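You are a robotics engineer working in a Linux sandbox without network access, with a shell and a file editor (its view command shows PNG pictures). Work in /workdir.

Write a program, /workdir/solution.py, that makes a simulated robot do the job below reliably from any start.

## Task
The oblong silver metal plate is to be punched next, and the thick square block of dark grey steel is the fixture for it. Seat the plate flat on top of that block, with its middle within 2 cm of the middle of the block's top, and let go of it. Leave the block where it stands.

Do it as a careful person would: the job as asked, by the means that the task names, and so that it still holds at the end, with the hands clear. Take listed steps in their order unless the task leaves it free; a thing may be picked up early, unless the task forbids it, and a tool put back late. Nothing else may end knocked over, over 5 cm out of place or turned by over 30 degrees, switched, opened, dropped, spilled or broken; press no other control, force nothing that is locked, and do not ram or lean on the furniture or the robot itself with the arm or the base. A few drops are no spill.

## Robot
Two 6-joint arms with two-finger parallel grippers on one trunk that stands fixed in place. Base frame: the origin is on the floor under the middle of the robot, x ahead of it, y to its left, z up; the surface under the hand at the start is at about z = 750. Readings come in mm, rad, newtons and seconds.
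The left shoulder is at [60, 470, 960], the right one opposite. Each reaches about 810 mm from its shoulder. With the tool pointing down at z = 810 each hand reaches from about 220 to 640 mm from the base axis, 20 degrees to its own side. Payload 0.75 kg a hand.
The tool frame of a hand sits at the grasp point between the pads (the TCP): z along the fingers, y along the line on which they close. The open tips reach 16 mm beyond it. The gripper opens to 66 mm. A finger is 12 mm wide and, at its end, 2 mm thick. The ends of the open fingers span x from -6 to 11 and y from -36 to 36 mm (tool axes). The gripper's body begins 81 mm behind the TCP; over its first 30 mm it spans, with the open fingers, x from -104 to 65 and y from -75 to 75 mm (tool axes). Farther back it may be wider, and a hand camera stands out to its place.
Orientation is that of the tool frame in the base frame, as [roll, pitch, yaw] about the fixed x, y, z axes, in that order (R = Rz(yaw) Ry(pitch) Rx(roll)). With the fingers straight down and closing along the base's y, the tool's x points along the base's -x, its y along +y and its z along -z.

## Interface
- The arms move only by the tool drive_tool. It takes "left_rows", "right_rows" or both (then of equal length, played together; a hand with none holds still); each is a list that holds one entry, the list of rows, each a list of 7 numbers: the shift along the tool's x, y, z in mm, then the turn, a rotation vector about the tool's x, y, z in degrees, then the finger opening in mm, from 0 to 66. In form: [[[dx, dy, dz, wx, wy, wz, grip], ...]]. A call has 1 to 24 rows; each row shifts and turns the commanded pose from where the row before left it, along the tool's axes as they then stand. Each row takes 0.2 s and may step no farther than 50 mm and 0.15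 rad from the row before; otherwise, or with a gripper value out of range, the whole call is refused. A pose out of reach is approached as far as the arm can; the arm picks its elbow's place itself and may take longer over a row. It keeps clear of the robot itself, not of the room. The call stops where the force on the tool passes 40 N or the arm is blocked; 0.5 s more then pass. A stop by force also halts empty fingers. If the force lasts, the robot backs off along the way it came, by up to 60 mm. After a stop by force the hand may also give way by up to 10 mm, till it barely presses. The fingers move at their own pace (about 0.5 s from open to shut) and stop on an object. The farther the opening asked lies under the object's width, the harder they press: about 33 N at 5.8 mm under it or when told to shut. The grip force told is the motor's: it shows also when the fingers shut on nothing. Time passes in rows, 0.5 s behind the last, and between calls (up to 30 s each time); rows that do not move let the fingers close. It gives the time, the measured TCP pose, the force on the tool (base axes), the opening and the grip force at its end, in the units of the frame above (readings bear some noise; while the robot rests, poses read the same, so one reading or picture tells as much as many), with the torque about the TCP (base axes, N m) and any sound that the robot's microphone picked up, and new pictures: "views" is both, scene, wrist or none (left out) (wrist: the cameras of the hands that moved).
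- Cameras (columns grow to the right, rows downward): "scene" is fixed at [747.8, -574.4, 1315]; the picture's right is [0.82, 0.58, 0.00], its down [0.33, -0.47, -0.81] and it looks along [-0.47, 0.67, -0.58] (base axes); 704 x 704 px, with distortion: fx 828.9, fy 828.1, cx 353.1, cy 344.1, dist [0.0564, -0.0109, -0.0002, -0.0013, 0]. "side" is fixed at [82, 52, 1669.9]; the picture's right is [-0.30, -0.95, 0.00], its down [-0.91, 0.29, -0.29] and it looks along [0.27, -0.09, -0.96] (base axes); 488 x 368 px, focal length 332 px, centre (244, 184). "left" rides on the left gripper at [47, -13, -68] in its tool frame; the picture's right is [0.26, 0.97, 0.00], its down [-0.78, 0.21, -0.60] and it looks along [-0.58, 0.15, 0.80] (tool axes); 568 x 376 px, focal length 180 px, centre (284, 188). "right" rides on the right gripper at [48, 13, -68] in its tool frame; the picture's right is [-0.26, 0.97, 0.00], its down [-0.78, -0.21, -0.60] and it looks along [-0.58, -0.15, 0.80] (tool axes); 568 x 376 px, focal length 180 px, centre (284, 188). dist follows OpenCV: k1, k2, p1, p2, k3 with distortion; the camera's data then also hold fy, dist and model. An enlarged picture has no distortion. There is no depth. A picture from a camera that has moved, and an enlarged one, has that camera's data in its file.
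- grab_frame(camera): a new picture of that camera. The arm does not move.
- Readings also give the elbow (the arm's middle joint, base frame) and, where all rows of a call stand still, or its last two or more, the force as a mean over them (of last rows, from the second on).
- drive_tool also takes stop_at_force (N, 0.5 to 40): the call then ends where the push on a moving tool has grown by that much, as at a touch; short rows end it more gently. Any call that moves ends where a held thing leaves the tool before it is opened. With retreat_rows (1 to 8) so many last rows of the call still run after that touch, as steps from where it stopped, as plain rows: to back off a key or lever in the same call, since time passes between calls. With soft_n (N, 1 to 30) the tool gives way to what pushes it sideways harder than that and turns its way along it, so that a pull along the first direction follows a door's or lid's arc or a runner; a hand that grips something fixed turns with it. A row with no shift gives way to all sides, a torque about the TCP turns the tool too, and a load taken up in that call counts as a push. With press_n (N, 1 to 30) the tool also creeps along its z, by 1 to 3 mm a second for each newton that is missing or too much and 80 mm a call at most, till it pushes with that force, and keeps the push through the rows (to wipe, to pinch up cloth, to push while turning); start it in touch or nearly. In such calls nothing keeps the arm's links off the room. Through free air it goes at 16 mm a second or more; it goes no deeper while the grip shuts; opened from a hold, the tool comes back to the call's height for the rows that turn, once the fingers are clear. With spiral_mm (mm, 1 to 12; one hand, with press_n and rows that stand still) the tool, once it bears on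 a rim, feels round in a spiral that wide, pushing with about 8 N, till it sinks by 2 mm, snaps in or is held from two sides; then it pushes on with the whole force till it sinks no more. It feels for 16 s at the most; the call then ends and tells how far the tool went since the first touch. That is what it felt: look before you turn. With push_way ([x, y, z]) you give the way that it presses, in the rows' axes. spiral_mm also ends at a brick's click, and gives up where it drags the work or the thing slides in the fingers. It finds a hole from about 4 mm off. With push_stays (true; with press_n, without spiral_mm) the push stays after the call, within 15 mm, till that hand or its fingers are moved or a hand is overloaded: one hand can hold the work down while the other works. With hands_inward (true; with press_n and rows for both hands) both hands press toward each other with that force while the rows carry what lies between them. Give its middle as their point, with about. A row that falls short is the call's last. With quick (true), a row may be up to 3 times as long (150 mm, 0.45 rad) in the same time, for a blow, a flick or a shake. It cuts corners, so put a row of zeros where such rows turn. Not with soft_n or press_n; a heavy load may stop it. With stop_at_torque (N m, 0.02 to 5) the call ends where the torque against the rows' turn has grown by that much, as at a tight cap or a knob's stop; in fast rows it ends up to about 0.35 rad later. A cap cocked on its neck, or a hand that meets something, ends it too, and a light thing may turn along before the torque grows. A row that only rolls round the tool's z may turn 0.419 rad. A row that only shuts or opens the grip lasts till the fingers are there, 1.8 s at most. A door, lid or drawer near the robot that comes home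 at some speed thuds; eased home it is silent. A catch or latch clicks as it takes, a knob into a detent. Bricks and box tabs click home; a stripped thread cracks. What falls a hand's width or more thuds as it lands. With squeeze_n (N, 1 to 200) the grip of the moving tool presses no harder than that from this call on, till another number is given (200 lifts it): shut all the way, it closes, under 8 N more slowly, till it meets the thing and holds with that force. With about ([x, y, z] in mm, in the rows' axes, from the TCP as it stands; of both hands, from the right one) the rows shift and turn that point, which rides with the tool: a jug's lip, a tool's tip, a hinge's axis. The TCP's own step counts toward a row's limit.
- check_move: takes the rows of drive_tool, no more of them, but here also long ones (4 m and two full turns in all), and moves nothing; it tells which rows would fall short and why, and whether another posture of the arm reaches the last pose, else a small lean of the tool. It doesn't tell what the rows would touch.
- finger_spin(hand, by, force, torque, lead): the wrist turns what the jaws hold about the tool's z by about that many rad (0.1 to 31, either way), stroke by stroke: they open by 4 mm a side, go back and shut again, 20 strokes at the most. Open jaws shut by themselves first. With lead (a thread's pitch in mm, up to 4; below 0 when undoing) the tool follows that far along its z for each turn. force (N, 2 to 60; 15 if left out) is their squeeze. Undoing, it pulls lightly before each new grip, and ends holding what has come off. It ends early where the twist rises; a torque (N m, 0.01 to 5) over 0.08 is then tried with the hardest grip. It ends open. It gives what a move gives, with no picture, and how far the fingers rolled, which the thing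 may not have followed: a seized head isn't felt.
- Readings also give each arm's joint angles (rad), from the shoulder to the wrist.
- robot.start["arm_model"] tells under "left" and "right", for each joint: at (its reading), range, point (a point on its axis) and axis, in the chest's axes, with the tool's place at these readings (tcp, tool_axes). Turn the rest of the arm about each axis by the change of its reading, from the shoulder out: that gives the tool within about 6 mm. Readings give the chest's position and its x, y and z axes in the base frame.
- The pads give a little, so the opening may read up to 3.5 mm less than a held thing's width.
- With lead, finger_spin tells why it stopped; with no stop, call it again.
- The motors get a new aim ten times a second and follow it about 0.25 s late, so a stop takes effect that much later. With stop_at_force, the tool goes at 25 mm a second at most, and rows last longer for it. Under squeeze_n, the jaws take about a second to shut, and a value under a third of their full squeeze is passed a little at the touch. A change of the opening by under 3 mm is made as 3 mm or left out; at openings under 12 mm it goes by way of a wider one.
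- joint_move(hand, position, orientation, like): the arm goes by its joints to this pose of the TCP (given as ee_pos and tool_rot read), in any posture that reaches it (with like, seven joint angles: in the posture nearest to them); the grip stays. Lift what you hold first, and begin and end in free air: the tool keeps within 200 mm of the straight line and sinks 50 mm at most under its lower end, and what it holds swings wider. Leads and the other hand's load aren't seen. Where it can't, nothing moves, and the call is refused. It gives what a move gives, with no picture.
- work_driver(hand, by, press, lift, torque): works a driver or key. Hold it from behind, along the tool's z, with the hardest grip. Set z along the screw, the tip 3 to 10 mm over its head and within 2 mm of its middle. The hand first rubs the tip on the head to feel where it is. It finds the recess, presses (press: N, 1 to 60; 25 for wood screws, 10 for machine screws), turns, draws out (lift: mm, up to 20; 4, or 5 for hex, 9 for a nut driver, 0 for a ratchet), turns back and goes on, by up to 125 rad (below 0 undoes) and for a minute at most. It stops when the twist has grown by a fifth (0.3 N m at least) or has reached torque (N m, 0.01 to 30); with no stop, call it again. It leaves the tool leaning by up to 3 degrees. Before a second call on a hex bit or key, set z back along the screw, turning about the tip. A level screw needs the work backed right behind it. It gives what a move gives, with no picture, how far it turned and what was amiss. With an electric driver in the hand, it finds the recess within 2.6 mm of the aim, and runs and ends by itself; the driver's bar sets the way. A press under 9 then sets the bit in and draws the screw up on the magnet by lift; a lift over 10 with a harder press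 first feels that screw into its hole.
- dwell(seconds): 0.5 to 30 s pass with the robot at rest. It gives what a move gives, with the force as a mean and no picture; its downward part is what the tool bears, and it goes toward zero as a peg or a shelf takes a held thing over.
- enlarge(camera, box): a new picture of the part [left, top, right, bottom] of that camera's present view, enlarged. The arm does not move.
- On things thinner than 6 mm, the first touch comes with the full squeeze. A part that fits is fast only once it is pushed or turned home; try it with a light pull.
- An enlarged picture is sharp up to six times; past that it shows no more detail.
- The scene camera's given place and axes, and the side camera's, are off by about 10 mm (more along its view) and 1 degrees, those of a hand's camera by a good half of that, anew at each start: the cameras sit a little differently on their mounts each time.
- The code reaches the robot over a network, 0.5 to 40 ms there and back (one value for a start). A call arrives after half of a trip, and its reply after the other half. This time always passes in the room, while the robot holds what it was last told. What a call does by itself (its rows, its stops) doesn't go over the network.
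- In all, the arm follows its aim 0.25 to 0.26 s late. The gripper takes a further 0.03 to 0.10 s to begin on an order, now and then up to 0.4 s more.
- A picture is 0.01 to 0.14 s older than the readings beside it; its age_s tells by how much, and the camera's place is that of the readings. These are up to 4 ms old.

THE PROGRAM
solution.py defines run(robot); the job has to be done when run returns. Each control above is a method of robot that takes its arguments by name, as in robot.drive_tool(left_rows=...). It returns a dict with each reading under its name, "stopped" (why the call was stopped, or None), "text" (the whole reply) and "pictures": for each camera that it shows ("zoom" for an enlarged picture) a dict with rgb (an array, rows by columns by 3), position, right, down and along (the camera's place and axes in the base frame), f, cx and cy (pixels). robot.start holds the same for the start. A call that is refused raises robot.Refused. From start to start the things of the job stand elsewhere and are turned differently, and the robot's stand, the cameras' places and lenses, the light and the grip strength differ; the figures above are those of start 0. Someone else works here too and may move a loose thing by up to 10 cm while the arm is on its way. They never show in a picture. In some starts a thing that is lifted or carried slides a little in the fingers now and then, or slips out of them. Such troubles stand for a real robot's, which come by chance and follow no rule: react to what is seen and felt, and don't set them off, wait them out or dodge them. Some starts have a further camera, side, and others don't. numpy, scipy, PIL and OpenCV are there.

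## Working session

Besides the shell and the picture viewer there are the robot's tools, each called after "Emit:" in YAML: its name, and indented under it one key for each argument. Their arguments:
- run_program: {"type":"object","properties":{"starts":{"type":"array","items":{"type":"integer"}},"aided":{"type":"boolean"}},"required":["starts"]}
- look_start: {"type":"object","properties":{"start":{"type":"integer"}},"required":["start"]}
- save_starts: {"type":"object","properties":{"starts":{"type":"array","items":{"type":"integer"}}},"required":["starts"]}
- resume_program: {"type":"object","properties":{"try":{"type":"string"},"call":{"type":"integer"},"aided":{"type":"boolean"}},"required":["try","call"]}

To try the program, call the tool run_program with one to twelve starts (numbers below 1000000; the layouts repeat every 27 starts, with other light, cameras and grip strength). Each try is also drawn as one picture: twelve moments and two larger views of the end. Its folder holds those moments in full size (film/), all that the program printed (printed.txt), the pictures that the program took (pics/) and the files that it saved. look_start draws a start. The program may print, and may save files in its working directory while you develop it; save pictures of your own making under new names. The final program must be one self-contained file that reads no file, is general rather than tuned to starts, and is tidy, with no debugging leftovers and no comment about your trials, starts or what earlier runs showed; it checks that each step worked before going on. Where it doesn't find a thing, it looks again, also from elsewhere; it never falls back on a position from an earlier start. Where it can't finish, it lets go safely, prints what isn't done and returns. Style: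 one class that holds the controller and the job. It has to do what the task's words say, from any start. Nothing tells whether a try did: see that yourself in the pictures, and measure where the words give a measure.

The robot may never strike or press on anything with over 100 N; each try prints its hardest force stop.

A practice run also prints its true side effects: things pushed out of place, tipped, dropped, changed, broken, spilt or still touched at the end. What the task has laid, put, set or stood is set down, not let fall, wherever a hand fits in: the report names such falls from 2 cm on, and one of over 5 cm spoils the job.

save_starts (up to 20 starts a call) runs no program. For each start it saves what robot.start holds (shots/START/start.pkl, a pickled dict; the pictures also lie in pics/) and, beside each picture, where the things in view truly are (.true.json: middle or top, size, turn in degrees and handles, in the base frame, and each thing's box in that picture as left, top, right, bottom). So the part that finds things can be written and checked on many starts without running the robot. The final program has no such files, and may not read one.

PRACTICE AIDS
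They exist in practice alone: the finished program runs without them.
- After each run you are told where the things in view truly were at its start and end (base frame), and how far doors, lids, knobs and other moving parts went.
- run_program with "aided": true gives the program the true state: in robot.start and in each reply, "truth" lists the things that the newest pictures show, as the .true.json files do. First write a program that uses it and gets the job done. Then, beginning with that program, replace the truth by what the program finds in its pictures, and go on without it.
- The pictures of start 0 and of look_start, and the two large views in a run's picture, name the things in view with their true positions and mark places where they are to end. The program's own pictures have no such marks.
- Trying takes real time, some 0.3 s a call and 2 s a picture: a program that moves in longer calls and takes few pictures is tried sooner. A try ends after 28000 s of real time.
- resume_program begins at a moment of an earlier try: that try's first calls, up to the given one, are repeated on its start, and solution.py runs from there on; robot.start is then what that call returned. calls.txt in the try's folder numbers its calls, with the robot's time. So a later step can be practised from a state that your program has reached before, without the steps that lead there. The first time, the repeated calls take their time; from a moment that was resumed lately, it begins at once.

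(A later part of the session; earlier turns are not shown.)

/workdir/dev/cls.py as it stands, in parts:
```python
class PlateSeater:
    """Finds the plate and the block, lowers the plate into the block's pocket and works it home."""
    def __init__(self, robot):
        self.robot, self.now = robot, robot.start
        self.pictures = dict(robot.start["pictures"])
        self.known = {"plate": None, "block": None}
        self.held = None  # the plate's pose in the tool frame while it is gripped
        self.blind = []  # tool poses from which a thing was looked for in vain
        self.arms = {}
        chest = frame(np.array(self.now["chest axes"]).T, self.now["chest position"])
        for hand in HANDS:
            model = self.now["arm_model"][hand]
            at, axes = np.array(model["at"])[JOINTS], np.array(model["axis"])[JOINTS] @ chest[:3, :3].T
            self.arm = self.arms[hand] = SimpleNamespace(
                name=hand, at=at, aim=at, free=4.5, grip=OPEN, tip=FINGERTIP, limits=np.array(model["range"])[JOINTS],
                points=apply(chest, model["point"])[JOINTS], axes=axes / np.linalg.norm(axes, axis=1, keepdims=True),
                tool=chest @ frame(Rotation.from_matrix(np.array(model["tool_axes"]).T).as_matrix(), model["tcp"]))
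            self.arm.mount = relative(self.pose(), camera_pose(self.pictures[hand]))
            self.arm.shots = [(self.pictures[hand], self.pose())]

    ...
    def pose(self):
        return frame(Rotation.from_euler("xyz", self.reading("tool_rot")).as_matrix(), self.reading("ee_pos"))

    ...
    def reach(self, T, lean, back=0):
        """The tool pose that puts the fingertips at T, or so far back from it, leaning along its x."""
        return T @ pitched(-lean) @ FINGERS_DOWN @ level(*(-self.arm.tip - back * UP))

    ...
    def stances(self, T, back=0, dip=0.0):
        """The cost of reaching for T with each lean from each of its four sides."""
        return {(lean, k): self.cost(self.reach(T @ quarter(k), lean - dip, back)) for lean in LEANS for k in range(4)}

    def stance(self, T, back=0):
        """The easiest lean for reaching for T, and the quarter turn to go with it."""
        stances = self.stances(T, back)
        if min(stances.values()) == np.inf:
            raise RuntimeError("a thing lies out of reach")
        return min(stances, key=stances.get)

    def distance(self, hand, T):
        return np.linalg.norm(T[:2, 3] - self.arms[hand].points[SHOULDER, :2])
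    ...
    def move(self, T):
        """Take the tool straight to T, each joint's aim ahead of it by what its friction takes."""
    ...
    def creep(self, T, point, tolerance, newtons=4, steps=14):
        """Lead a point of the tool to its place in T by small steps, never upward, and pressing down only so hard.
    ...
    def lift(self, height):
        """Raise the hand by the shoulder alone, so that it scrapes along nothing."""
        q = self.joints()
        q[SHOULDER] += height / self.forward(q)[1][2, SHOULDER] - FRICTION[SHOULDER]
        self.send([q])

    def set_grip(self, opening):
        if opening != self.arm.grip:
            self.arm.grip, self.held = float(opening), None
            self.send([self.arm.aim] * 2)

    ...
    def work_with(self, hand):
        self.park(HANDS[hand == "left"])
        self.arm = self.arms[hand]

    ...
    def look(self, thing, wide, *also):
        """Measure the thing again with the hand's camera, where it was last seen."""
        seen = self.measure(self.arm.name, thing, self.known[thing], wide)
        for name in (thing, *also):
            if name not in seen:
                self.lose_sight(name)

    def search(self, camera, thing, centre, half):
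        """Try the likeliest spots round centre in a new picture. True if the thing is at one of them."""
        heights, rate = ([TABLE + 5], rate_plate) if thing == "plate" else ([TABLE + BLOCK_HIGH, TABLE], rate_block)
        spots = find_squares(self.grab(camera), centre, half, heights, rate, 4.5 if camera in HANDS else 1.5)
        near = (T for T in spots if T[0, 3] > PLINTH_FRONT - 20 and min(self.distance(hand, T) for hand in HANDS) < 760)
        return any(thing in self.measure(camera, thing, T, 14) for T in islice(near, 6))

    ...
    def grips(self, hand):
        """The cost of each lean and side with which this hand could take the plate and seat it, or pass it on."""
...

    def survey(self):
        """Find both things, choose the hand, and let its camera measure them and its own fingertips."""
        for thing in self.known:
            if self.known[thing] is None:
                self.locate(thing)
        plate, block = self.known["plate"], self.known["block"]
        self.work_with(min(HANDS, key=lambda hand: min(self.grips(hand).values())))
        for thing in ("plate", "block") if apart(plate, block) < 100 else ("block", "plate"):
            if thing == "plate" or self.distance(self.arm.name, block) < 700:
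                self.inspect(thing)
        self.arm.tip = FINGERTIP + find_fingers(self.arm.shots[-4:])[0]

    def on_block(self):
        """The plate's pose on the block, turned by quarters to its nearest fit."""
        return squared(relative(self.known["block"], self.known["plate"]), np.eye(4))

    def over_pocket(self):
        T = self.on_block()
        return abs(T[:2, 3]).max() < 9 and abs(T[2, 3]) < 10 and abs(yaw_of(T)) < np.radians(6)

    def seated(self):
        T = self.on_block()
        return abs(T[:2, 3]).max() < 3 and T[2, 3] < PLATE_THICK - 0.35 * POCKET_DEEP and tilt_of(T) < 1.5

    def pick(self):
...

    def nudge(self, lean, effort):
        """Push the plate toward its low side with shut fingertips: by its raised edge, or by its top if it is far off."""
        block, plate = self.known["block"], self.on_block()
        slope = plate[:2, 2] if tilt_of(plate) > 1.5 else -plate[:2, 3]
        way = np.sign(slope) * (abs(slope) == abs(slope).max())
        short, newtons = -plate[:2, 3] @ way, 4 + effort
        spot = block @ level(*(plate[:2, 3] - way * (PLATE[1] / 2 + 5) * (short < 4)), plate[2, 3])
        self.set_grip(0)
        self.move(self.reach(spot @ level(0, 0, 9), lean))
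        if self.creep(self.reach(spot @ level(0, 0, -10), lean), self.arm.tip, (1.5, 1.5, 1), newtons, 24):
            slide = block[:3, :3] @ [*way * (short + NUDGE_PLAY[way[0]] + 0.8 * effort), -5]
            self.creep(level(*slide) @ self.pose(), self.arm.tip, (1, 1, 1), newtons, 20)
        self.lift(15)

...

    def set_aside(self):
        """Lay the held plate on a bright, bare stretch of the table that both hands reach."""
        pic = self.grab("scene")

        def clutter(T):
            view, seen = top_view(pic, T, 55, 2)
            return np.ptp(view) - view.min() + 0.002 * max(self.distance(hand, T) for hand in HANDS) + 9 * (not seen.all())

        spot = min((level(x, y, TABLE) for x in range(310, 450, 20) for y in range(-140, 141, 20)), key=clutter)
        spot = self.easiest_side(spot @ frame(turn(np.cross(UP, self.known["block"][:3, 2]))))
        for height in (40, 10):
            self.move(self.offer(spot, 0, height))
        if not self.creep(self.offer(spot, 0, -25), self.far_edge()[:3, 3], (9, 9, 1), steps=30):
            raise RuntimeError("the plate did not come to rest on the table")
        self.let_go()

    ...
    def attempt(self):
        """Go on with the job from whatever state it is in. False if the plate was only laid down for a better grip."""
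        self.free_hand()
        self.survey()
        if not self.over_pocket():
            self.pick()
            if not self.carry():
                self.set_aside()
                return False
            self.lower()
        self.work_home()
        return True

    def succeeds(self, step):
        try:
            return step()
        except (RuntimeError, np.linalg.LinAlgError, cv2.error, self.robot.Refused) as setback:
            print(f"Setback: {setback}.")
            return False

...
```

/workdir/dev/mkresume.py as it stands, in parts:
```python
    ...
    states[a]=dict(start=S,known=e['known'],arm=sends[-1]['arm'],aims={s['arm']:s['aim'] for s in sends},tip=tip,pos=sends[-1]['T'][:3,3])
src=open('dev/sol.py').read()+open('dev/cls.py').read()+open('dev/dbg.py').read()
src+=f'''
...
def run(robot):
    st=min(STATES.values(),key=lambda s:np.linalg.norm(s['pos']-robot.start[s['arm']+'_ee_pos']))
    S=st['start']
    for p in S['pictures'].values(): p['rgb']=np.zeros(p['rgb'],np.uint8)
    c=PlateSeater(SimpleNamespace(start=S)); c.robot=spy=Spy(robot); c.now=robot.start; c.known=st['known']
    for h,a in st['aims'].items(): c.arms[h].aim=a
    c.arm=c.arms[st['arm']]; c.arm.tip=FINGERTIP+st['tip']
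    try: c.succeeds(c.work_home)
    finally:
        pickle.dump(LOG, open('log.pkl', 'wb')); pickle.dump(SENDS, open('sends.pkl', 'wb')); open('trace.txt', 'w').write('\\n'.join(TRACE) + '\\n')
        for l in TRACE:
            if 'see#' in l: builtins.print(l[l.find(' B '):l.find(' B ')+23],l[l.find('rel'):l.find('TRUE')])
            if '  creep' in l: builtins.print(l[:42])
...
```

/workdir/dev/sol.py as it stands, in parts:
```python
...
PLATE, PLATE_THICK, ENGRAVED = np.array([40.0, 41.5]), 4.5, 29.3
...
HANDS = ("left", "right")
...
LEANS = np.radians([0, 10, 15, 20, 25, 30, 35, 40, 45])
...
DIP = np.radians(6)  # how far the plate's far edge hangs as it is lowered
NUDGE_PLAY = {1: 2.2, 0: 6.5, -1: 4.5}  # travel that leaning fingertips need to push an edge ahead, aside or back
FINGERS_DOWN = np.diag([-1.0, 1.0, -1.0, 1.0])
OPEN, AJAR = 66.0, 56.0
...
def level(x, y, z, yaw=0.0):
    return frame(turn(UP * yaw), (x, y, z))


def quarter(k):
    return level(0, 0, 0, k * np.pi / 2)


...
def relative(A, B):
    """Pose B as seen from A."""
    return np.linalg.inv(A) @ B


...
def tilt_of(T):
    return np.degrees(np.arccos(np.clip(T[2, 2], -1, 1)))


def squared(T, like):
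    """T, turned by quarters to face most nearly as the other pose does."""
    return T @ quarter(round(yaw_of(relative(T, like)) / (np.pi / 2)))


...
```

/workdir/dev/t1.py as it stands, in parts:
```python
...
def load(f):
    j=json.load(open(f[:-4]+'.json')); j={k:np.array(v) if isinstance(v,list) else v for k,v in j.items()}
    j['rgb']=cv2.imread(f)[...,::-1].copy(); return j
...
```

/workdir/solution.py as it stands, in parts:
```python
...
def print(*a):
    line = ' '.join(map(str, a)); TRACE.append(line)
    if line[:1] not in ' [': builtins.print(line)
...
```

```bash
cd /workdir; python3 - <<'E'
import json
d=json.load(open('shots/50/pics/000_scene.true.json'))
d=d if isinstance(d,list) else d.get('things',d)
for t in d:
    if 'plate' in t['name'] or 'block' in t['name']: print(t)
c=open('dev/cls.py').read()
a=c.index('    def nudge('); b=c.index('    def set_aside(')
c=c[:a]+'''    def downhill(self):
        """The way on the block in which the plate slopes down, or else the way from the plate to the pocket."""
        plate = self.on_block()
        way = plate[:2, 2] if tilt_of(plate) > FLAT else -plate[:2, 3]
        return way / np.linalg.norm(way)

    def rub(self, lean, behind, slide, newtons):
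        """Set the shut fingertips down so far behind the plate's middle, and slide them on, pressing."""
        block, plate = self.known["block"], self.on_block()
        spot = block @ level(*(plate[:2, 3] - behind), plate[2, 3])
        self.set_grip(0)
        self.move(self.reach(spot @ level(0, 0, 9), lean))
        if self.creep(self.reach(spot @ level(0, 0, -10), lean), self.arm.tip, (1.5, 1.5, 1), newtons, 24):
            self.creep(level(*block[:3, :3] @ [*slide, -5]) @ self.pose(), self.arm.tip, (1, 1, 1), newtons, 20)
        self.lift(15)

    def nudge(self, lean, effort):
        """Work the plate downhill, in turn by pushing its raised edge and by pressing on its raised side."""
        way, offset = self.downhill(), self.on_block()[:2, 3]
        if effort % 2 or np.linalg.norm(offset) > 5:
            self.rub(lean, 14 * way, way - offset, 7 + effort)
        else:
            way = np.sign(way) * ((0, 1) if abs(way[1]) > 0.5 else (1, 0))
            self.rub(lean, (PLATE[1] / 2 + 5) * way, (NUDGE_PLAY[way[0]] - offset @ way) * way, 4)

    def work_home(self):
        """Nudge the plate till it is seen to lie on the pocket's floor, from behind its raised edge if that is easy."""
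        way = self.downhill()
        self.known["block"] = self.known["block"] @ quarter(round(np.arctan2(way[1], way[0]) / (np.pi / 2)))
        lean, k = self.stance(self.known["block"], turning=0.5)
        self.known["block"] = self.known["block"] @ quarter(k)
        for effort in range(9):
            self.set_grip(OPEN)
            self.move(self.reach(self.known["block"] @ level(0, 0, 10), lean, 35))
            self.look("block", 15, "plate")
            if self.seated():
                return
            if effort == 8 or not self.over_pocket():
                raise RuntimeError("the plate does not lie flat in the pocket")
            self.nudge(lean, effort)

'''+c[b:]
def rep(a,b):
    global c
    assert c.count(a)==1,(a,c.count(a)); c=c.replace(a,b)
rep('''    def stance(self, T, back=0):
        """The easiest lean for reaching for T, and the quarter turn to go with it."""''','''    def stance(self, T, back=0, turning=0.0):
        """The easiest lean for reaching for T, and the quarter turn to go with it; any turn costs so much."""''')
rep('''        return min(stances, key=stances.get)

    def distance''','''        return min(stances, key=lambda stance: stances[stance] + turning * (stance[1] > 0))

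    def distance''')
rep('''tilt_of(T) < 1.5
''','''tilt_of(T) < FLAT
''')
open('dev/cls.py','w').write(c)
s=open('dev/sol.py').read()
s=s.replace('''NUDGE_PLAY = ''','''FLAT = 1.2  # degrees of tilt that the camera cannot tell from none
NUDGE_PLAY = ''',1)
open('dev/sol.py','w').write(s)
E
python3 dev/mkresume.py 029_start50:165; sed -i 's/turning=0.5)/turning=0.0)/; s/for effort in range(9)/for effort in range(1, 9)/' solution.py
```

```text
{'name': 'oblong blank backup plate', 'centre': [633.0, -148.0, 753.0], 'size': [40.0, 42.0, 4.0], 'yaw': 143.0, 'tilt': 0, 'foot_top_z': [751.0, 755.0], 'box': [167, 511, 207, 551]}
{'name': 'punching block seat', 'top': [316.0, -6.0, 767.0], 'size': [42.0, 42.0], 'yaw': 84.0}
{'name': 'steel punching block', 'centre': [316.0, -6.0, 760.0], 'size': [72.0, 72.0, 20.0], 'yaw': -6.0, 'tilt': 0, 'foot_top_z': [750.0, 770.0], 'box': [388, 361, 465, 434]}
```

Emit:
resume_program:
  try: "029_start50"
  call: 164
  aided: true

```text
start 50: the program ran to its end; ended at 329 s after 211 calls; force stops 0; side effects: none; picture: runs/033_start50/film.png
truly, at the start (base frame, mm): oblong blank backup plate middle [633.0, -148.0, 753.0], turned 143.0 degrees; punching block seat top [316.0, -6.0, 767.0], turned 84.0 degrees; steel punching block middle [316.0, -6.0, 760.0], turned -6.0 degrees; round power plug middle [559.0, -335.0, 755.0], turned 90.0 degrees; black touchscreen wallet middle [566.0, -237.0, 756.0], turned -169.0 degrees; orange opening pick middle [577.0, -204.0, 751.0], turned 176.0 degrees; red display wedge middle [494.0, -85.0, 759.0], turned 180.0 degrees; clear usb dongle middle [608.0, -177.0, 755.0], turned 68.0 degrees; handwritten note card middle [645.0, -229.0, 751.0], turned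 -176.0 degrees; laminated guide board middle [557.0, 230.0, 752.0], turned 180.0 degrees; white charging plug middle [561.0, -535.0, 754.0], turned 90.0 degrees; round power lead middle [672.0, -381.0, 753.0]; wallet down key middle [720.0, -250.0, 766.0], slid to -0.0 (shut 0.0, open 1.0); wallet ok key middle [720.0, -239.0, 766.0], slid to -0.0 (shut 0.0, open 1.0); wallet on key middle [719.0, -229.0, 766.0], slid to -0.0 (shut 0.0, open 1.0); wallet up key middle [731.0, -249.0, 766.0], slid to -0.0 (shut 0.0, open 1.0)
truly, at the end (base frame, mm): oblong blank backup plate middle [316.0, -7.0, 771.0], turned 84.0 degrees; punching block seat top [317.0, -6.0, 767.0], turned 84.0 degrees; steel punching block middle [317.0, -6.0, 760.0], turned -6.0 degrees; red display wedge middle [494.0, -85.0, 759.0], turned 180.0 degrees; automatic centre punch middle [583.0, 495.0, 758.0], turned 180.0 degrees; microfibre cloth middle [366.0, 669.0, 753.0], its own corners [[195.0, 833.0, 753.0], [204.0, 509.0, 754.0], [527.0, 512.0, 754.0], [518.0, 835.0, 755.0]], 100% lying open; orange opening pick middle [577.0, -204.0, 751.0], turned 176.0 degrees; black touchscreen wallet middle [566.0, -237.0, 756.0], turned -169.0 degrees; clear usb dongle middle [608.0, -177.0, 755.0], turned 68.0 degrees; laminated guide board middle [557.0, 230.0, 752.0], turned 180.0 degrees; spare washer middle [659.0, 534.0, 754.0], turned -95.0 degrees; spare washer middle [659.0, 566.0, 754.0], turned -146.0 degrees; cased miner middle [690.0, -12.0, 772.0], turned -165.0 degrees; grey plate tray middle [690.0, 435.0, 757.0], turned 180.0 degrees; spare washer middle [690.0, 534.0, 754.0], turned -112.0 degrees; yellow washer tray middle [690.0, 550.0, 757.0], turned 180.0 degrees
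truly, parts that move: wallet down key slides from 0 (shut) to 1 (open) mm: -0 at the start, -0 to -0 on the way, -0 at the end; wallet ok key slides from 0 (shut) to 1 (open) mm: -0 at the start, -0 to -0 on the way, -0 at the end; wallet on key slides from 0 (shut) to 1 (open) mm: -0 at the start, -0 to -0 on the way, -0 at the end; wallet up key slides from 0 (shut) to 1 (open) mm: -0 at the start, -0 to -0 on the way, -0 at the end
Setback: the plate does not lie flat in the pocket.
 B [311.  -17.3 781. ]  rel [ 0.4 -0.   2.7] [ 0.  -0.1  3. ] 
  creep 20 True left [  0.   -0.2 -10.9] [
  creep 0 True left [-0.2 -0.7 -5.1] [0. 0
 B [310.8 -17.3 781.2]  rel [0.1 1.6 2.6] [ 0.1 -0.2  3.1] 
  creep 14 True left [-0.4  1.  -5.7] [-0.
  creep 9 True left [ 0.5 -0.8 -5.5] [0.  
 B [311.5 -17.6 781.8]  rel [-0.1  0.   2.7] [-0.1 -0.1  3.1] 
  creep 24 True left [ -0.9  -0.  -10. ] [
  creep 1 True left [ 0.3 -0.8 -5. ] [0. 0
 B [310.9 -17.5 781.1]  rel [-0.4  0.7  2.6] [ 0.  -0.2  3.1] 
  creep 13 True left [ 0.4 -0.3 -6.1] [0. 
  creep 8 True left [-0.1  0.4 -5.2] [-0.2
 B [311.6 -16.9 780.9]  rel [-0.3  0.2  2.7] [-0.3 -0.1  3.2] 
  creep 20 True left [ -1.3   0.7 -10.5] [
  creep 0 True left [ 0.4 -0.9 -5. ] [0. 0
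 B [311.5 -17.5 780.9]  rel [-0.2  0.7  2.7] [-0.4 -0.1  3.1] 
  creep 14 True left [-0.3  0.4 -6. ] [0.1
  creep 8 True left [-0.1 -1.  -5.5] [-0.3
 B [312.2 -17.1 780.9]  rel [-0.1  0.7  2.7] [-0.4 -0.1  3.1] 
  creep 24 True left [ -1.4   0.2 -10.6] [
  creep 12 True left [ 0.1 -0.9 -5. ] [ 0.
 B [311.8 -17.  781.6]  rel [-0.5  1.1  2.7] [-0.3 -0.2  3.1]
```

```bash
cd /workdir; cut -c1-420 runs/033_start50/trace.txt
```

```text
[0 155s] == work_home right
  move [318. -14. 836.] lean 17 miss [-1.  -0.5 -7.6] [-0.4  0.5  0.3] push -7.6 F [10.7, 16.6, -5.1]
  see#2 right block B [311.  -17.3 781. ] [81.2 -1.8  3.5] rel [ 0.4 -0.   2.7] [ 0.  -0.1  3. ] TRUE [316.0, -6.0, 771.0] 84.0 3 B [316.0, -6.0] -6.0
  grip 0 0.0 21.5
  move [304.  -1. 805.] lean 17 miss [0.8 0.5 6.8] [ 0.1 -0.2  0. ] push 5.6 F [-6.9, -13.4, 4.2]
    free 5.6 steps -2.0/-1.4/5.9 -2.0/-1.7/5.1 -2.0/-1.0/5.1 -2.0/-3.1/4.1 -2.0/-0.4/5.7 -2.0/-3.2/5.7 -2.0/-2.3/5.5 -2.0/-0.4/5.8 -2.0/-1.0/6.2 -2.0/-0.1/7.8 -2.0/-0.2/10.9 -1.2/0.0/9.6 -1.7/-0.1/11.4 -1.1/0.0/10.0 -1.5/0.1/13.0 -0.6/-0.1/12.6 -0.7/0.0/12.2 -0.8/0.0/12.9 -0.7/0.3/12.7 -0.8/-0.1/14.4
  creep 20 True left [  0.   -0.2 -10.9] [ 0.1  0.  -0.2] F [5.5, 5.4, 14.8]
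    free 5.6 steps
  creep 0 True left [-0.2 -0.7 -5.1] [0. 0. 0.] F [5.5, 5.4, 14.8]
  move [318. -14. 836.] lean 17 miss [ 0.1 -0.4 -6.5] [-0.6  0.3  0.1] push -9.1 F [-0.3, 0.6, -9.1]
  see#28 right block B [310.8 -17.3 781.2] [81.2 -1.7  3.6] rel [0.1 1.6 2.6] [ 0.1 -0.2  3.1] TRUE [315.0, -6.0, 771.0] 84.0 4 B [316.0, -6.0] -6.0
  grip 0 0.0 21.1
  move [291.   0. 806.] lean 17 miss [2.6 0.9 5.8] [ 0.8 -0.5  0.1] push 5.9 F [2.2, 2.1, 6.2]
    free 5.9 steps -1.7/-1.2/5.5 -1.8/-2.2/4.6 -2.0/-1.0/5.9 -1.7/-4.6/3.4 -2.0/-0.9/6.1 -1.6/-1.8/6.7 -1.5/-2.0/5.6 -1.8/-1.9/5.8 -1.7/-0.2/5.6 -1.8/-2.0/5.1 -1.9/-1.0/7.9 -1.1/0.0/6.2 -1.6/0.0/8.9 -0.8/0.0/11.1
  creep 14 True left [-0.4  1.  -5.7] [-0.2  0.2  0. ] F [-3.9, -11.2, 10.5]
    free 5.9 steps -0.0/0.0/10.2 -0.0/0.1/11.8 -0.0/-0.0/12.5 -0.0/0.0/11.0 0.0/0.1/9.7 -0.6/-0.1/11.1 0.0/-0.1/11.8 0.0/0.1/5.0 -2.0/-0.1/12.0
  creep 9 True left [ 0.5 -0.8 -5.5] [0.  0.3 0.2] F [-9.8, -10.1, 11.3]
  move [318. -14. 836.] lean 17 miss [-2.8 -1.5 -6.8] [-0.6  0.2  0.1] push -8.9 F [-0.3, 0.1, -8.9]
  see#57 right block B [311.5 -17.6 781.8] [81.2 -1.6  3.5] rel [-0.1  0.   2.7] [-0.1 -0.1  3.1] TRUE [316.0, -7.0, 771.0] 84.0 3 B [317.0, -6.0] -6.0
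  grip 0 0.0 20.9
  move [305.  -2. 806.] lean 17 miss [0.7 1.3 6.5] [ 0.3  0.  -0.1] push 5.7 F [-7.5, -13.5, 4.3]
    free 5.7 steps -2.0/-0.6/5.3 -2.0/-1.7/4.2 -2.0/-1.1/4.6 -1.9/-1.3/4.5 -2.0/-1.4/5.7 -2.0/-2.5/4.9 -2.0/-3.0/5.3 -2.0/-2.8/4.9 -2.0/-0.6/7.0 -2.0/-0.2/8.0 -2.0/-0.1/10.5 -2.0/-0.3/10.8 -1.9/-0.1/12.6 -1.4/-0.0/11.9 -1.6/0.0/11.7 -1.6/-0.1/14.8 -0.7/0.0/11.3 -1.7/0.0/12.5 -1.4/-0.1/13.7 -1.0/0.1/13.3 -1.1/0.1/14.0 -0.9/0.1/15.0 -0.6/0.0/13.3 -1.2/0.0/14.5
  creep 24 True left [ -0.9  -0.  -10. ] [-0.1  0.1  0.2] F [1.5, 2.5, 14.7]
    free 5.7 steps -0.9/0.0/16.5
  creep 1 True left [ 0.3 -0.8 -5. ] [0. 0. 0.] F [-1.8, -3.4, 16.3]
  move [319. -15. 837.] lean 17 miss [-0.6 -0.1 -5. ] [-0.3  0.1  0.2] push -9.5 F [2.4, 4.0, -8.9]
  see#88 right block B [310.9 -17.5 781.1] [81.2 -1.7  3.5] rel [-0.4  0.7  2.6] [ 0.  -0.2  3.1] TRUE [316.0, -7.0, 771.0] 84.0 3 B [317.0, -6.0] -6.0
  grip 0 0.0 20.6
  move [292.  -1. 806.] lean 17 miss [-0.7  2.6  6.8] [ 0.6  0.1 -0.4] push 5.7 F [2.9, 2.3, 6.0]
    free 5.7 steps -1.7/-2.3/5.7 -1.7/-2.2/5.5 -1.7/-1.8/5.1 -1.9/-2.1/5.7 -1.7/-1.3/5.4 -1.8/-1.4/5.4 -1.8/-2.0/6.0 -1.6/-1.8/5.6 -1.7/-1.3/6.6 -1.4/-0.9/4.8 -2.0/-2.3/6.2 -1.5/0.0/8.4 -0.9/-0.1/9.9
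  creep 13 True left [ 0.4 -0.3 -6.1] [0.  0.  0.1] F [-7.8, -15.1, 9.0]
    free 5.7 steps -0.0/0.0/10.0 -0.0/-0.2/9.0 -0.7/0.0/8.9 -0.7/-0.1/6.6 -1.4/0.1/9.3 -0.6/-0.1/10.6 0.0/0.2/9.2 -0.6/-0.2/10.2
  creep 8 True left [-0.1  0.4 -5.2] [-0.2  0.1  0.2] F [-10.7, -9.3, 9.5]
  move [318. -15. 836.] lean 17 miss [ 0.9 -2.7 -7.3] [-0.5 -0.1  0.3] push -10.3 F [0.0, 2.4, -10.0]
  see#115 right block B [311.6 -16.9 780.9] [81.  -1.8  3.3] rel [-0.3  0.2  2.7] [-0.3 -0.1  3.2] TRUE [316.0, -7.0, 771.0] 84.0 3 B [317.0, -6.0] -6.0
  grip 0 0.0 21.4
  move [305.  -2. 805.] lean 17 miss [-0.3  1.9  6.2] [ 0.5  0.1 -0.4] push 5.6 F [-0.7, -3.1, 5.3]
    free 5.6 steps -2.0/-0.4/4.7 -2.0/-1.7/5.4 -2.0/-2.9/5.3 -2.0/-1.9/4.7 -2.0/-2.0/6.0 -2.0/-3.2/5.0 -2.0/-1.3/5.0 -2.0/-0.7/6.4 -2.0/0.0/7.9 -2.0/-0.3/11.5 -2.0/-0.0/11.3 -1.9/-0.1/13.0 -1.8/0.0/12.2 -1.9/0.0/14.5 -1.3/-0.0/15.1 -1.2/0.0/12.9 -1.8/-0.1/14.5 -1.3/0.0/14.6 -1.3/0.0/17.5 -0.4/0.0/18.1
  creep 20 True left [ -1.3   0.7 -10.5] [-0.4  0.2 -0. ] F [4.4, 5.1, 18.5]
    free 5.6 steps
  creep 0 True left [ 0.4 -0.9 -5. ] [0. 0. 0.] F [4.4, 5.1, 18.5]
  move [319. -14. 836.] lean 17 miss [-0.6 -1.  -6.2] [-0.7 -0.1  0.3] push -9.3 F [0.3, 2.3, -9.0]
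  see#141 right block B [311.5 -17.5 780.9] [81.1 -1.7  3.5] rel [-0.2  0.7  2.7] [-0.4 -0.1  3.1] TRUE [316.0, -7.0, 771.0] 84.0 3 B [317.0, -6.0] -6.0
  grip 0 0.0 21.1
  move [292.  -1. 806.] lean 17 miss [1.6 1.3 8.8] [ 0.7 -0.1 -0.1] push 4.0 F [2.0, 3.1, 4.4]
    free 4.5 steps -1.8/-4.3/3.3 -2.0/-1.1/5.0 -1.5/-1.7/5.8 -1.3/-3.7/5.2 -1.5/0.2/4.9 -1.6/-2.7/6.4 -1.1/-1.0/6.5 -1.1/-0.3/6.1 -1.2/-1.3/4.8 -1.6/-1.1/6.0 -1.2/-0.7/5.6 -1.4/-1.9/4.6 -1.7/-1.9/5.2 -1.5/-0.0/9.0
  creep 14 True left [-0.3  0.4 -6. ] [0.1 0.1 0.1] F [0.5, -0.8, 9.0]
    free 4.5 steps -0.0/-0.1/7.2 -0.9/0.1/6.8 -1.0/-0.0/8.3 -0.6/-0.1/9.3 0.0/0.2/8.5 -0.5/0.0/7.6 -0.8/-0.2/7.3 -0.9/0.3/10.6
  creep 8 True left [-0.1 -1.  -5.5] [-0.3  0.4 -0.1] F [-9.8, -8.2, 10.0]
  move [319. -15. 836.] lean 17 miss [-3.1 -1.8 -8.1] [-0.7  0.4  0.2] push -10.3 F [-1.0, 0.4, -10.3]
  see#169 right block B [312.2 -17.1 780.9] [80.9 -1.8  3.5] rel [-0.1  0.7  2.7] [-0.4 -0.1  3.1] TRUE [316.0, -6.0, 771.0] 84.0 3 B [317.0, -6.0] -6.0
  grip 0 0.0 21.4
  move [305.  -1. 805.] lean 17 miss [2.9 0.5 5.9] [ 0.3 -0.5 -0. ] push 6.0 F [-6.6, -12.8, 4.7]
    free 6.0 steps -2.0/-1.1/4.7 -2.0/-1.4/5.8 -2.0/-2.4/3.1 -2.0/-0.5/5.6 -2.0/-1.8/4.0 -2.0/-2.5/5.2 -2.0/-3.1/5.8 -2.0/-0.8/5.2 -2.0/-0.0/6.9 -2.0/-0.4/11.3 -1.9/0.1/9.3 -1.9/0.1/8.7 -1.9/0.0/9.6 -1.9/-0.1/10.7 -1.9/-0.1/13.2 -1.9/-0.1/12.5 -1.9/-0.0/13.4 -1.9/-0.1/16.5 -1.5/0.1/17.2 -1.2/-0.0/19.2 -0.7/-0.1/18.0 -1.0/0.1/19.0 -0.7/0.0/19.2 -0.7/-0.0/18.8
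  creep 24 True left [ -1.4   0.2 -10.6] [-0.4 -0.  -0.1] F [-0.8, 0.9, 18.8]
    free 6.0 steps -0.9/0.0/18.6 -0.9/-0.1/20.7 -0.0/-0.0/21.4 -0.0/0.1/21.1 -0.0/0.0/22.6 -0.0/-0.0/22.0 -0.0/0.0/21.6 -0.0/-0.0/22.6 -0.0/0.0/22.5 -0.0/-0.1/24.3 -0.0/0.0/23.5 -0.0/-0.0/20.9
  creep 12 True left [ 0.1 -0.9 -5. ] [ 0.  -0.   0.1] F [-9.3, -7.0, 20.3]
  move [320. -14. 836.] lean 17 miss [-1.   0.2 -6.4] [-0.4  0.7 -0.1] push -9.9 F [0.9, 2.8, -9.5]
  see#211 right block B [311.8 -17.  781.6] [81.  -1.7  3.6] rel [-0.5  1.1  2.7] [-0.3 -0.2  3.1] TRUE [316.0, -7.0, 771.0] 84.0 4 B [317.0, -6.0] -6.0
Setback: the plate does not lie flat in the pocket.
```

```bash
cd /workdir; cat dev/t24.py; cat > dev/t34.py <<'E'
import pickle,json
exec(open('dev/sol.py').read()+open('dev/cls.py').read())
for st in range(27):
    S=pickle.load(open(f'shots/{st}/start.pkl','rb')); c=PlateSeater(SimpleNamespace(start=S))
    d=json.load(open(f'shots/{st}/pics/000_scene.true.json')); d=d if isinstance(d,list) else d['things']
    b=[t for t in d if t['name']=='steel punching block']
    if not b: print(st,'none'); continue
    b=b[0]; B=level(*b['centre'][:2],770,np.radians((b['yaw']+45)%90-45)); line=f"{st} {b['centre'][:2]} {(b['yaw']+45)%90-45:.0f}"
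    for h in ('right','left'):
        c.arm=c.arms[h]; s=c.stances(B)
        line+=f' | {h[0]}'
        for k in range(4):
            l=min(LEANS,key=lambda l:s[l,k]); line+=f' {s[l,k]:.1f}@{np.degrees(l):.0f}'
    print(line)
E
python3 dev/t34.py
```

```text
import pickle,json,glob,time,sys
exec(open('dev/sol.py').read()+open('dev/cls.py').read())
class R: pass
def plan(c):
    out=''
    for h in HANDS:
        g=c.grips(h); l,k=min(g,key=g.get); out+=f' {h[0]} {np.degrees(l):2.0f} {k} {g[l,k]:4.1f} |'
    return out
def one(s):
    r=R(); r.start=pickle.load(open(f'shots/{s}/start.pkl','rb'))
    th={t['name']:t for t in json.load(open(f'shots/{s}/pics/000_scene.true.json'))['things']}
    p=th['oblong blank backup plate']; b=th['steel punching block']
    P=level(*p['centre'][:2],751,np.radians(p['yaw'])); B=level(*b['centre'][:2],766,np.radians(b['yaw']))
    c=PlateSeater(r); c.known=dict(plate=P,block=B); t=time.time()
    return f"{s:2d}"+plan(c)+f' {time.time()-t:.1f}s'
def two(a):
    r=R(); r.start=pickle.load(open(f'shots/8/start.pkl','rb')); c=PlateSeater(r)
    c.known=dict(plate=level(a[0],a[1],751,np.radians(a[2])),block=level(252,129,766,1.1))
    return str(a)+plan(c)
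from multiprocessing import Pool
with Pool(2) as p:
    o=p.map(one,range(27)); print('\n'.join('   '.join(o[i:i+3]) for i in range(0,27,3)))
    o=p.map(two,[(x,y,w) for x in (205,250) for y in (-90,-30,50) for w in (0,45,90)]); print('\n'.join('   '.join(o[i:i+3]) for i in range(0,18,3)))
0 [259.0, 98.0] 32 | r 1.1@15 0.9@20 inf@0 inf@0 | l 0.7@10 inf@0 0.4@15 0.6@15
1 [272.0, -141.0] 39 | r 0.6@10 0.4@15 0.4@15 0.7@10 | l inf@0 inf@0 inf@0 2.1@20
2 [321.0, 43.0] -33 | r 1.7@10 0.4@15 1.1@15 inf@0 | l 0.3@15 0.5@15 0.7@15 0.4@15
3 [314.0, 145.0] 21 | r inf@0 2.2@40 inf@0 inf@0 | l 0.4@15 0.4@15 0.4@15 0.3@15
4 [268.0, 124.0] 4 | r inf@0 0.8@30 inf@0 inf@0 | l 0.7@10 0.4@15 0.4@15 0.6@10
5 [309.0, 83.0] -20 | r inf@0 0.5@25 inf@0 inf@0 | l 0.4@15 0.4@15 0.4@15 0.4@15
6 [290.0, 101.0] -6 | r inf@0 0.6@30 inf@0 inf@0 | l 0.4@15 0.4@15 0.4@15 0.4@15
7 [339.0, 137.0] 41 | r 1.2@35 inf@0 inf@0 inf@0 | l 0.4@15 inf@0 0.4@15 0.3@15
8 [244.0, 152.0] -27 | r inf@0 2.0@20 inf@0 inf@0 | l 0.7@10 0.7@15 0.4@15 0.4@15
9 [352.0, 33.0] 10 | r 0.7@15 0.6@15 2.1@0 2.1@0 | l 0.4@15 1.0@10 0.7@15 0.3@15
10 [357.0, -11.0] -17 | r 0.6@15 0.3@15 0.8@15 1.3@0 | l 0.5@15 1.5@0 1.5@0 0.5@15
11 [267.0, 12.0] 34 | r 0.6@10 0.4@15 0.9@15 0.9@10 | l 0.7@10 0.8@10 0.4@15 0.6@15
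12 [294.0, 79.0] -30 | r 3.4@0 0.8@15 2.4@15 inf@0 | l 0.6@10 0.7@15 0.4@15 0.4@15
13 [344.0, 147.0] 44 | r 1.3@35 inf@0 inf@0 inf@0 | l 0.4@15 inf@0 0.4@15 0.3@15
14 [273.0, -3.0] -43 | r 0.8@10 0.6@15 0.4@15 0.8@15 | l 0.6@10 0.8@10 0.9@15 0.4@15
15 [242.0, 86.0] 37 | r 0.9@15 0.7@15 2.3@0 2.3@0 | l 0.7@10 0.4@15 0.4@15 0.6@15
16 [312.0, 35.0] 1 | r 0.6@15 0.4@15 1.5@0 1.5@0 | l 0.4@15 0.7@15 0.5@15 0.3@15
17 [252.0, 151.0] 34 | r inf@0 2.1@35 inf@0 inf@0 | l 0.7@10 inf@0 0.4@15 0.6@10
18 [351.0, 120.0] -7 | r inf@0 1.0@30 inf@0 inf@0 | l 0.4@15 0.4@15 0.4@15 0.4@15
19 [305.0, 111.0] -28 | r inf@0 0.8@20 inf@0 inf@0 | l 0.4@15 0.4@15 0.4@15 0.4@15
20 [367.0, 87.0] 37 | r 0.9@30 inf@0 inf@0 inf@0 | l 0.4@15 inf@0 0.4@15 0.3@15
21 [384.0, 79.0] 24 | r 1.0@30 1.8@35 inf@0 inf@0 | l 0.4@15 0.8@15 0.5@15 0.3@15
22 [359.0, -27.0] -4 | r 0.4@15 0.3@15 0.8@15 1.0@10 | l 0.7@15 2.0@0 2.0@0 0.5@20
23 [316.0, -6.0] -6 | r 0.4@15 0.3@15 0.7@15 1.0@10 | l 0.4@15 1.1@10 1.0@10 0.3@15
24 [356.0, -33.0] 41 | r 0.3@15 0.4@15 1.0@10 0.6@15 | l 2.3@0 2.2@0 1.3@15 0.4@20
25 [399.0, 68.0] -3 | r 2.4@35 0.9@30 inf@0 inf@0 | l 0.4@15 0.9@15 0.8@15 0.4@15
26 [309.0, 119.0] -20 | r inf@0 0.7@30 inf@0 inf@0 | l 0.4@15 0.4@15 0.4@15 0.4@15
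```

```bash
cd /workdir; cat runs/0{1,2,3}*/trace.txt | grep -v tip | grep 'rel' | python3 -c "
import sys,re,numpy as np
R=[]
for l in sys.stdin:
    m=re.search(r'rel \[([^\]]*)\] \[([^\]]*)\] TRUE \[([^\]]*)\] (\S+) (\d+)',l)
    if not m: continue
    p=np.array(m[1].split(),float); e=np.array(m[2].split(),float); z=float(m[3].split(',')[2]); t=int(m[5])
    R.append((z,t,round(np.hypot(e[1],e[2]),1),p[2]))
for key in sorted({r[:2] for r in R}):
    rs=[r for r in R if r[:2]==key]
    if key[0]<772: print(key,len(rs),sorted(float(r[2]) for r in rs) if len(rs)<45 else (min(r[2] for r in rs),max(r[2] for r in rs)),min(r[3] for r in rs),max(r[3] for r in rs))
"
```

```text
(770.0, 0) 36 [0.0, 0.0, 0.0, 0.0, 0.1, 0.1, 0.2, 0.2, 0.2, 0.2, 0.2, 0.3, 0.3, 0.3, 0.3, 0.3, 0.3, 0.3, 0.3, 0.4, 0.4, 0.4, 0.4, 0.4, 0.4, 0.5, 0.5, 0.5, 0.6, 0.6, 0.6, 0.6, 0.7, 0.9, 1.0, 1.1] 0.5 2.3
(770.0, 1) 3 [0.2, 0.9, 0.9] 1.6 2.2
(770.0, 2) 1 [1.4] 2.1 2.1
(771.0, 2) 1 [1.7] 2.9 2.9
(771.0, 3) 67 (np.float64(2.5), np.float64(4.0)) 2.1 3.5
(771.0, 4) 38 [3.0, 3.0, 3.1, 3.1, 3.1, 3.2, 3.2, 3.2, 3.3, 3.4, 3.5, 3.6, 3.6, 3.6, 3.6, 3.7, 3.7, 3.7, 3.7, 3.7, 3.8, 3.8, 3.8, 3.8, 3.8, 3.8, 3.8, 3.8, 3.9, 3.9, 4.0, 4.0, 4.2, 4.3, 4.3, 4.4, 4.5, 4.7] 2.3 3.6
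```

```bash
cd /workdir; python3 - <<'E'
c=open('dev/cls.py').read()
a=c.index('    def downhill('); b=c.index('    def set_aside(')
c=c[:a]+'''    def nudge(self, lean):
        """Set the shut fingertips on the block beside the plate's raised edge, and push that toward the low side."""
        block, plate, newtons = self.known["block"], self.on_block(), 4 + self.nudges
        slope = plate[:2, 2] if tilt_of(plate) > FLAT else -plate[:2, 3]
        way = np.sign(slope) * ((0, 1) if abs(slope[1]) > 0.6 * abs(slope[0]) else (1, 0))
        spot = block @ level(*(plate[:2, 3] - way * (PLATE[1] / 2 + 5)), plate[2, 3])
        slide = block[:3, :3] @ [*way * (NUDGE_PLAY[way[0]] + 0.5 * self.nudges - plate[:2, 3] @ way), -5]
        self.nudges += 1
        self.set_grip(0)
        self.move(self.reach(spot @ level(0, 0, 9), lean))
        if self.creep(self.reach(spot @ level(0, 0, -10), lean), self.arm.tip, (1.5, 1.5, 1), newtons, 24):
            self.creep(level(*slide) @ self.pose(), self.arm.tip, (1, 1, 1), newtons, 20)
        self.lift(15)

    def work_home(self):
        """Nudge the plate till it is seen to lie on the pocket's floor. False if that takes another side or hand."""
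        hand = self.arm.name
        costs = self.pushes(hand)
        lean, k = min(costs, key=costs.get)
        if costs[lean, k] == np.inf:
            raise RuntimeError("this hand cannot reach the block")
        self.known["block"] = squared(self.known["block"], self.known["plate"] @ quarter(k))
        while True:
            self.set_grip(OPEN)
            self.move(self.reach(self.known["block"] @ level(0, 0, 10), lean, 35))
            self.look("block", 15, "plate")
            if self.seated():
                return True
            if self.nudges == MOST_NUDGES or not self.over_pocket():
                raise RuntimeError("the plate does not lie flat in the pocket")
            other, own = self.pushes(HANDS[hand == "left"]), self.pushes(hand)
            if own[lean, k] > min(*own.values(), *other.values()) + 1.3:
                return False
            self.nudge(lean)

'''+c[b:]
def rep(a,b):
    global c
    assert c.count(a)==1,(a,c.count(a)); c=c.replace(a,b)
rep('''    def stance(self, T, back=0, turning=0.0):
        """The easiest lean for reaching for T, and the quarter turn to go with it; any turn costs so much."""''','''    def stance(self, T, back=0):
        """The easiest lean for reaching for T, and the quarter turn to go with it."""''')
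rep('''        return min(stances, key=lambda stance: stances[stance] + turning * (stance[1] > 0))
''','''        return min(stances, key=stances.get)
''')
rep('''    def survey(self):''','''    def pushes(self, hand):
        """The cost of each lean and side from which this hand could nudge the plate home.

        Its length is a close fit, so a raised end goes in only if it is pushed ahead, borne down by the leaning fingers.
        """
        self.arm, plate, block = self.arms[hand], self.known["plate"], self.known["block"]
        rise = np.degrees(relative(block, plate)[2, 1])
        sides = range(4) if abs(rise) < FLAT else [3 if rise > 0 else 1]
        return {(lean, k): cost + 3 * (k not in sides) for (lean, k), cost in self.stances(squared(block, plate)).items()}

    def survey(self):''')
rep('''        self.work_with(min(HANDS, key=lambda hand: min(self.grips(hand).values())))
''','''        costs = self.pushes if self.over_pocket() else self.grips
        self.work_with(min(HANDS, key=lambda hand: min(costs(hand).values())))
''')
rep('''abs(T[:2, 3]).max() < 9 and''','''abs(T[:2, 3]).max() < 7 and''')
rep('''        self.work_home()
        return True
''','''        return self.work_home()
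''')
rep('''False if the plate was only laid down for a better grip."""''','''False if it is to go on with another grip or from another side."""''')
rep('''        self.blind = []''','''        self.nudges = 0
        self.blind = []''')
open('dev/cls.py','w').write(c)
s=open('dev/sol.py').read()
s=s.replace('FLAT = 1.2','FLAT = 1.5').replace('0: 6.5','0: 5.5').replace('''FINGERS_DOWN = ''','''MOST_NUDGES = 7  # each of them may shift the block a little
FINGERS_DOWN = ''',1)
open('dev/sol.py','w').write(s)
m=open('dev/mkresume.py').read()
m=m.replace("try: c.succeeds(c.work_home)","try: c.succeeds(c.work_home) or any(c.succeeds(c.attempt) for _ in range(4))").replace("    for p in S['pictures'].values(): p['rgb']=np.zeros(p['rgb'],np.uint8)","    for p in S['pictures'].values(): p['rgb']=np.zeros(p['rgb'],np.uint8)\n    S['pictures']={k:dict(p) for k,p in S['pictures'].items()}")
m=m.replace("    c.arm=c.arms[st['arm']];","    for a in c.arms.values(): a.shots=[]\n    c.arm=c.arms[st['arm']];")
m=m.replace("if 'see#' in l:","if '== ' in l: builtins.print(l)\n            if 'see#' in l and 'rel' in l:")
open('dev/mkresume.py','w').write(m)
E
cat > dev/last.sh <<'E'
#!/bin/bash
# brief of the newest runs: last.sh 034
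for r in runs/$1_*; do echo "== $r $(tail -1 $r/trace.txt)"; grep -v '^ *free' $r/trace.txt | awk '/Setback|Not done|set_aside/{print} /work_home/{f=1; print} /== (inspect|locate|pick)/{f=0} f&&/see#/' | sed 's/right block//; s/left block//; s/B \[[^]]*\] \[[^]]*\] rel/rel/' | cut -c1-150; done
E
chmod +x dev/last.sh; python3 dev/mkresume.py 029_start50:77 032_start43:73 2>&1 | tail -3; python3 dev/mkresume.py 029_start50:77 029_start43:75
```

```text
    tip=np.array(re.findall(r'fingers \[([^\]]*)\]',tr)[-1].split(),float)
                 ~~~~~~~~~~~~~~~~~~~~~~~~~~~~~~~~~~~~~~^^^^
IndexError: list index out of rangeTraceback (most recent call last):
  File "/workdir/dev/mkresume.py", line 22, in <module>
    S['pictures']={k:dict(p) for k,p in S['pictures'].items()}
                   ^
NameError: name 'k' is not defined
```

Emit:
resume_program:
  try: "029_start50"
  call: 76
  aided: true

```text
start 50: the program ran to its end; ended at 263 s after 222 calls; force stops 0; side effects: none; picture: runs/034_start50/film.png
truly, at the start (base frame, mm): oblong blank backup plate middle [633.0, -148.0, 753.0], turned 143.0 degrees; punching block seat top [316.0, -6.0, 767.0], turned 84.0 degrees; steel punching block middle [316.0, -6.0, 760.0], turned -6.0 degrees; round power plug middle [559.0, -335.0, 755.0], turned 90.0 degrees; black touchscreen wallet middle [566.0, -237.0, 756.0], turned -169.0 degrees; orange opening pick middle [577.0, -204.0, 751.0], turned 176.0 degrees; red display wedge middle [494.0, -85.0, 759.0], turned 180.0 degrees; clear usb dongle middle [608.0, -177.0, 755.0], turned 68.0 degrees; handwritten note card middle [645.0, -229.0, 751.0], turned -176.0 degrees; laminated guide board middle [557.0, 230.0, 752.0],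 turned 180.0 degrees; white charging plug middle [561.0, -535.0, 754.0], turned 90.0 degrees; round power lead middle [672.0, -381.0, 753.0]; wallet down key middle [720.0, -250.0, 766.0], slid to -0.0 (shut 0.0, open 1.0); wallet ok key middle [720.0, -239.0, 766.0], slid to -0.0 (shut 0.0, open 1.0); wallet on key middle [719.0, -229.0, 766.0], slid to -0.0 (shut 0.0, open 1.0); wallet up key middle [731.0, -249.0, 766.0], slid to -0.0 (shut 0.0, open 1.0)
truly, at the end (base frame, mm): oblong blank backup plate middle [315.0, -6.0, 771.0], turned 82.0 degrees; punching block seat top [316.0, -6.0, 767.0], turned 84.0 degrees; steel punching block middle [316.0, -6.0, 760.0], turned -6.0 degrees; red display wedge middle [494.0, -85.0, 759.0], turned 180.0 degrees; automatic centre punch middle [583.0, 495.0, 758.0], turned 180.0 degrees; microfibre cloth middle [366.0, 669.0, 753.0], its own corners [[195.0, 833.0, 753.0], [204.0, 509.0, 754.0], [527.0, 512.0, 754.0], [518.0, 835.0, 755.0]], 100% lying open; orange opening pick middle [577.0, -204.0, 751.0], turned 176.0 degrees; black touchscreen wallet middle [566.0, -237.0, 756.0], turned -169.0 degrees; clear usb dongle middle [608.0, -177.0, 755.0], turned 68.0 degrees; laminated guide board middle [557.0, 230.0, 752.0], turned 180.0 degrees; spare washer middle [659.0, 534.0, 754.0], turned -95.0 degrees; spare washer middle [659.0, 566.0, 754.0], turned -146.0 degrees; cased miner middle [690.0, -12.0, 772.0], turned -165.0 degrees; grey plate tray middle [690.0, 435.0, 757.0], turned 180.0 degrees; spare washer middle [690.0, 534.0, 754.0], turned -112.0 degrees; yellow washer tray middle [690.0, 550.0, 757.0], turned 180.0 degrees
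truly, parts that move: wallet down key slides from 0 (shut) to 1 (open) mm: -0 at the start, -0 to -0 on the way, -0 at the end; wallet ok key slides from 0 (shut) to 1 (open) mm: -0 at the start, -0 to -0 on the way, -0 at the end; wallet on key slides from 0 (shut) to 1 (open) mm: -0 at the start, -0 to -0 on the way, -0 at the end; wallet up key slides from 0 (shut) to 1 (open) mm: -0 at the start, -0 to -0 on the way, -0 at the end
Setback: the plate does not lie flat in the pocket.
 B [310.  -17.9 780.4]  rel [0.6 1.1 2.7] [ 0.1 -0.4  3.1] 
  creep 15 True left [ -1.1   0.1 -11.1] [
  creep 11 True left [-0.6 -0.5 -4.8] [ 0.
 B [310.8 -17.8 780.9]  rel [-0.2  1.1  2.7] [ 0.1 -0.1  3.1] 
  creep 15 True left [-0.5  0.8 -6. ] [-0.
  creep 11 True left [-0.6  0.1 -5.1] [-0.
 B [310.8 -17.4 781. ]  rel [-0.1 -0.1  2.6] [-0.7 -0.2  3.1] 
  creep 23 True left [ -0.6   0.1 -10.8] [
  creep 0 True left [ 0.2 -0.6 -5. ] [0. 0
 B [310.5 -17.4 780.7]  rel [-0.4  0.5  2.6] [-0.7 -0.1  3.2] 
  creep 13 True left [-1.4 -1.  -6.4] [-0.
  creep 9 True left [-0.6  0.5 -5. ] [-0.2
 B [311.  -17.8 780.6]  rel [-0.4  0.5  2.7] [-0.8 -0.   3.2] 
  creep 24 True left [ -1.    0.4 -10.8] [
  creep 9 True left [ 0.1 -1.  -4.9] [-0.1
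 B [310.7 -17.5 780.7]  rel [0.2 0.2 2.7] [-1.2 -0.   3.1] 
  creep 12 True left [-0.3  0.3 -6.4] [-0.
  creep 13 True left [-0.8  0.3 -4.9] [-0.
 B [311.1 -17.5 781. ]  rel [0.5 0.1 2.7] [-1.5  0.   3. ] 
  creep 23 True left [ -1.4   0.3 -10.5] [
  creep 0 True left [-0.3 -0.8 -5.1] [0. 0
 B [310.6 -17.4 781.1]  rel [0.2 0.6 2.7] [-1.8 -0.   3.2]
```

Emit:
resume_program:
  try: "029_start43"
  call: 74
  aided: true

```text
start 43: the program ran to its end; ended at 71 s after 1 calls; force stops 0; side effects: none; picture: runs/035_start43/film.png
truly, at the start (base frame, mm): oblong blank backup plate middle [583.0, -148.0, 753.0], turned 143.0 degrees; punching block seat top [312.0, 35.0, 767.0], turned -179.0 degrees; steel punching block middle [312.0, 35.0, 760.0], turned 91.0 degrees; touchscreen wallet side button middle [481.0, -207.0, 757.0], slid to -0.0 (shut 0.0, open 0.0); black touchscreen wallet middle [516.0, -237.0, 756.0], turned -169.0 degrees; round power plug middle [509.0, -335.0, 755.0], turned 90.0 degrees; laminated guide board middle [507.0, 230.0, 752.0], turned 180.0 degrees; orange opening pick middle [527.0, -204.0, 751.0], turned 176.0 degrees; clear usb dongle middle [558.0, -177.0, 755.0], turned 68.0 degrees; red display wedge middle [444.0, -85.0, 759.0], turned 180.0 degrees; handwritten note card middle [595.0, -229.0, 751.0], turned -176.0 degrees; grey node computer middle [637.0, 242.0, 772.0], turned 178.0 degrees; round power lead middle [622.0, -381.0, 753.0]; cased miner middle [640.0, -12.0, 772.0], turned -165.0 degrees; cased miner fan middle [661.0, -6.0, 784.0], turned to 0.0 degrees (shut 0.0, open 360.0); wallet down key middle [670.0, -250.0, 766.0], slid to -0.0 (shut 0.0, open 1.0)
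truly, at the end (base frame, mm): oblong blank backup plate middle [309.0, 34.0, 772.0], turned -179.0 degrees; punching block seat top [311.0, 35.0, 767.0], turned -179.0 degrees; steel punching block middle [311.0, 35.0, 760.0], turned 91.0 degrees; red display wedge middle [444.0, -85.0, 759.0], turned 180.0 degrees; centre punch tip middle [473.0, 495.0, 758.0], slid to -0.0 (shut 0.0, open 12.0); automatic centre punch middle [533.0, 495.0, 758.0], turned 180.0 degrees; laminated guide board middle [507.0, 230.0, 752.0], turned 180.0 degrees; orange opening pick middle [527.0, -204.0, 751.0], turned 176.0 degrees; microfibre cloth middle [316.0, 669.0, 753.0], its own corners [[145.0, 833.0, 753.0], [154.0, 509.0, 754.0], [477.0, 512.0, 754.0], [468.0, 835.0, 755.0]], 100% lying open; clear usb dongle middle [558.0, -177.0, 755.0], turned 68.0 degrees; spare washer middle [609.0, 534.0, 754.0], turned -95.0 degrees; cased miner middle [640.0, -12.0, 772.0], turned -165.0 degrees; black touchscreen wallet middle [516.0, -237.0, 756.0], turned -169.0 degrees; spare washer middle [609.0, 566.0, 754.0], turned -146.0 degrees; grey plate tray middle [640.0, 435.0, 757.0], turned 180.0 degrees; cased miner fan middle [661.0, -6.0, 784.0], turned to 0.0 degrees (shut 0.0, open 360.0)
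truly, parts that move: touchscreen wallet side button slides from 0 (shut) to 0 (open) mm: -0 at the start, -0 to -0 on the way, -0 at the end; cased miner fan turns from 0 (shut) to 360 (open) degrees: 0 at the start, 0 to 0 on the way, 0 at the end; wallet down key slides from 0 (shut) to 1 (open) mm: -0 at the start, -0 to -0 on the way, -0 at the end; centre punch tip slides from 0 (shut) to 12 (open) mm: -0 at the start, -0 to -0 on the way, -0 at the end
Setback: the hand fell short of its place.
```

```bash
cd /workdir; sed -i "/S\['pictures'\]={k:dict(p) for k,p/d" dev/mkresume.py; python3 dev/mkresume.py 029_start50:77 029_start43:75 && grep -c 'def pushes' solution.py && python3 -m py_compile solution.py
```

```text
1
```

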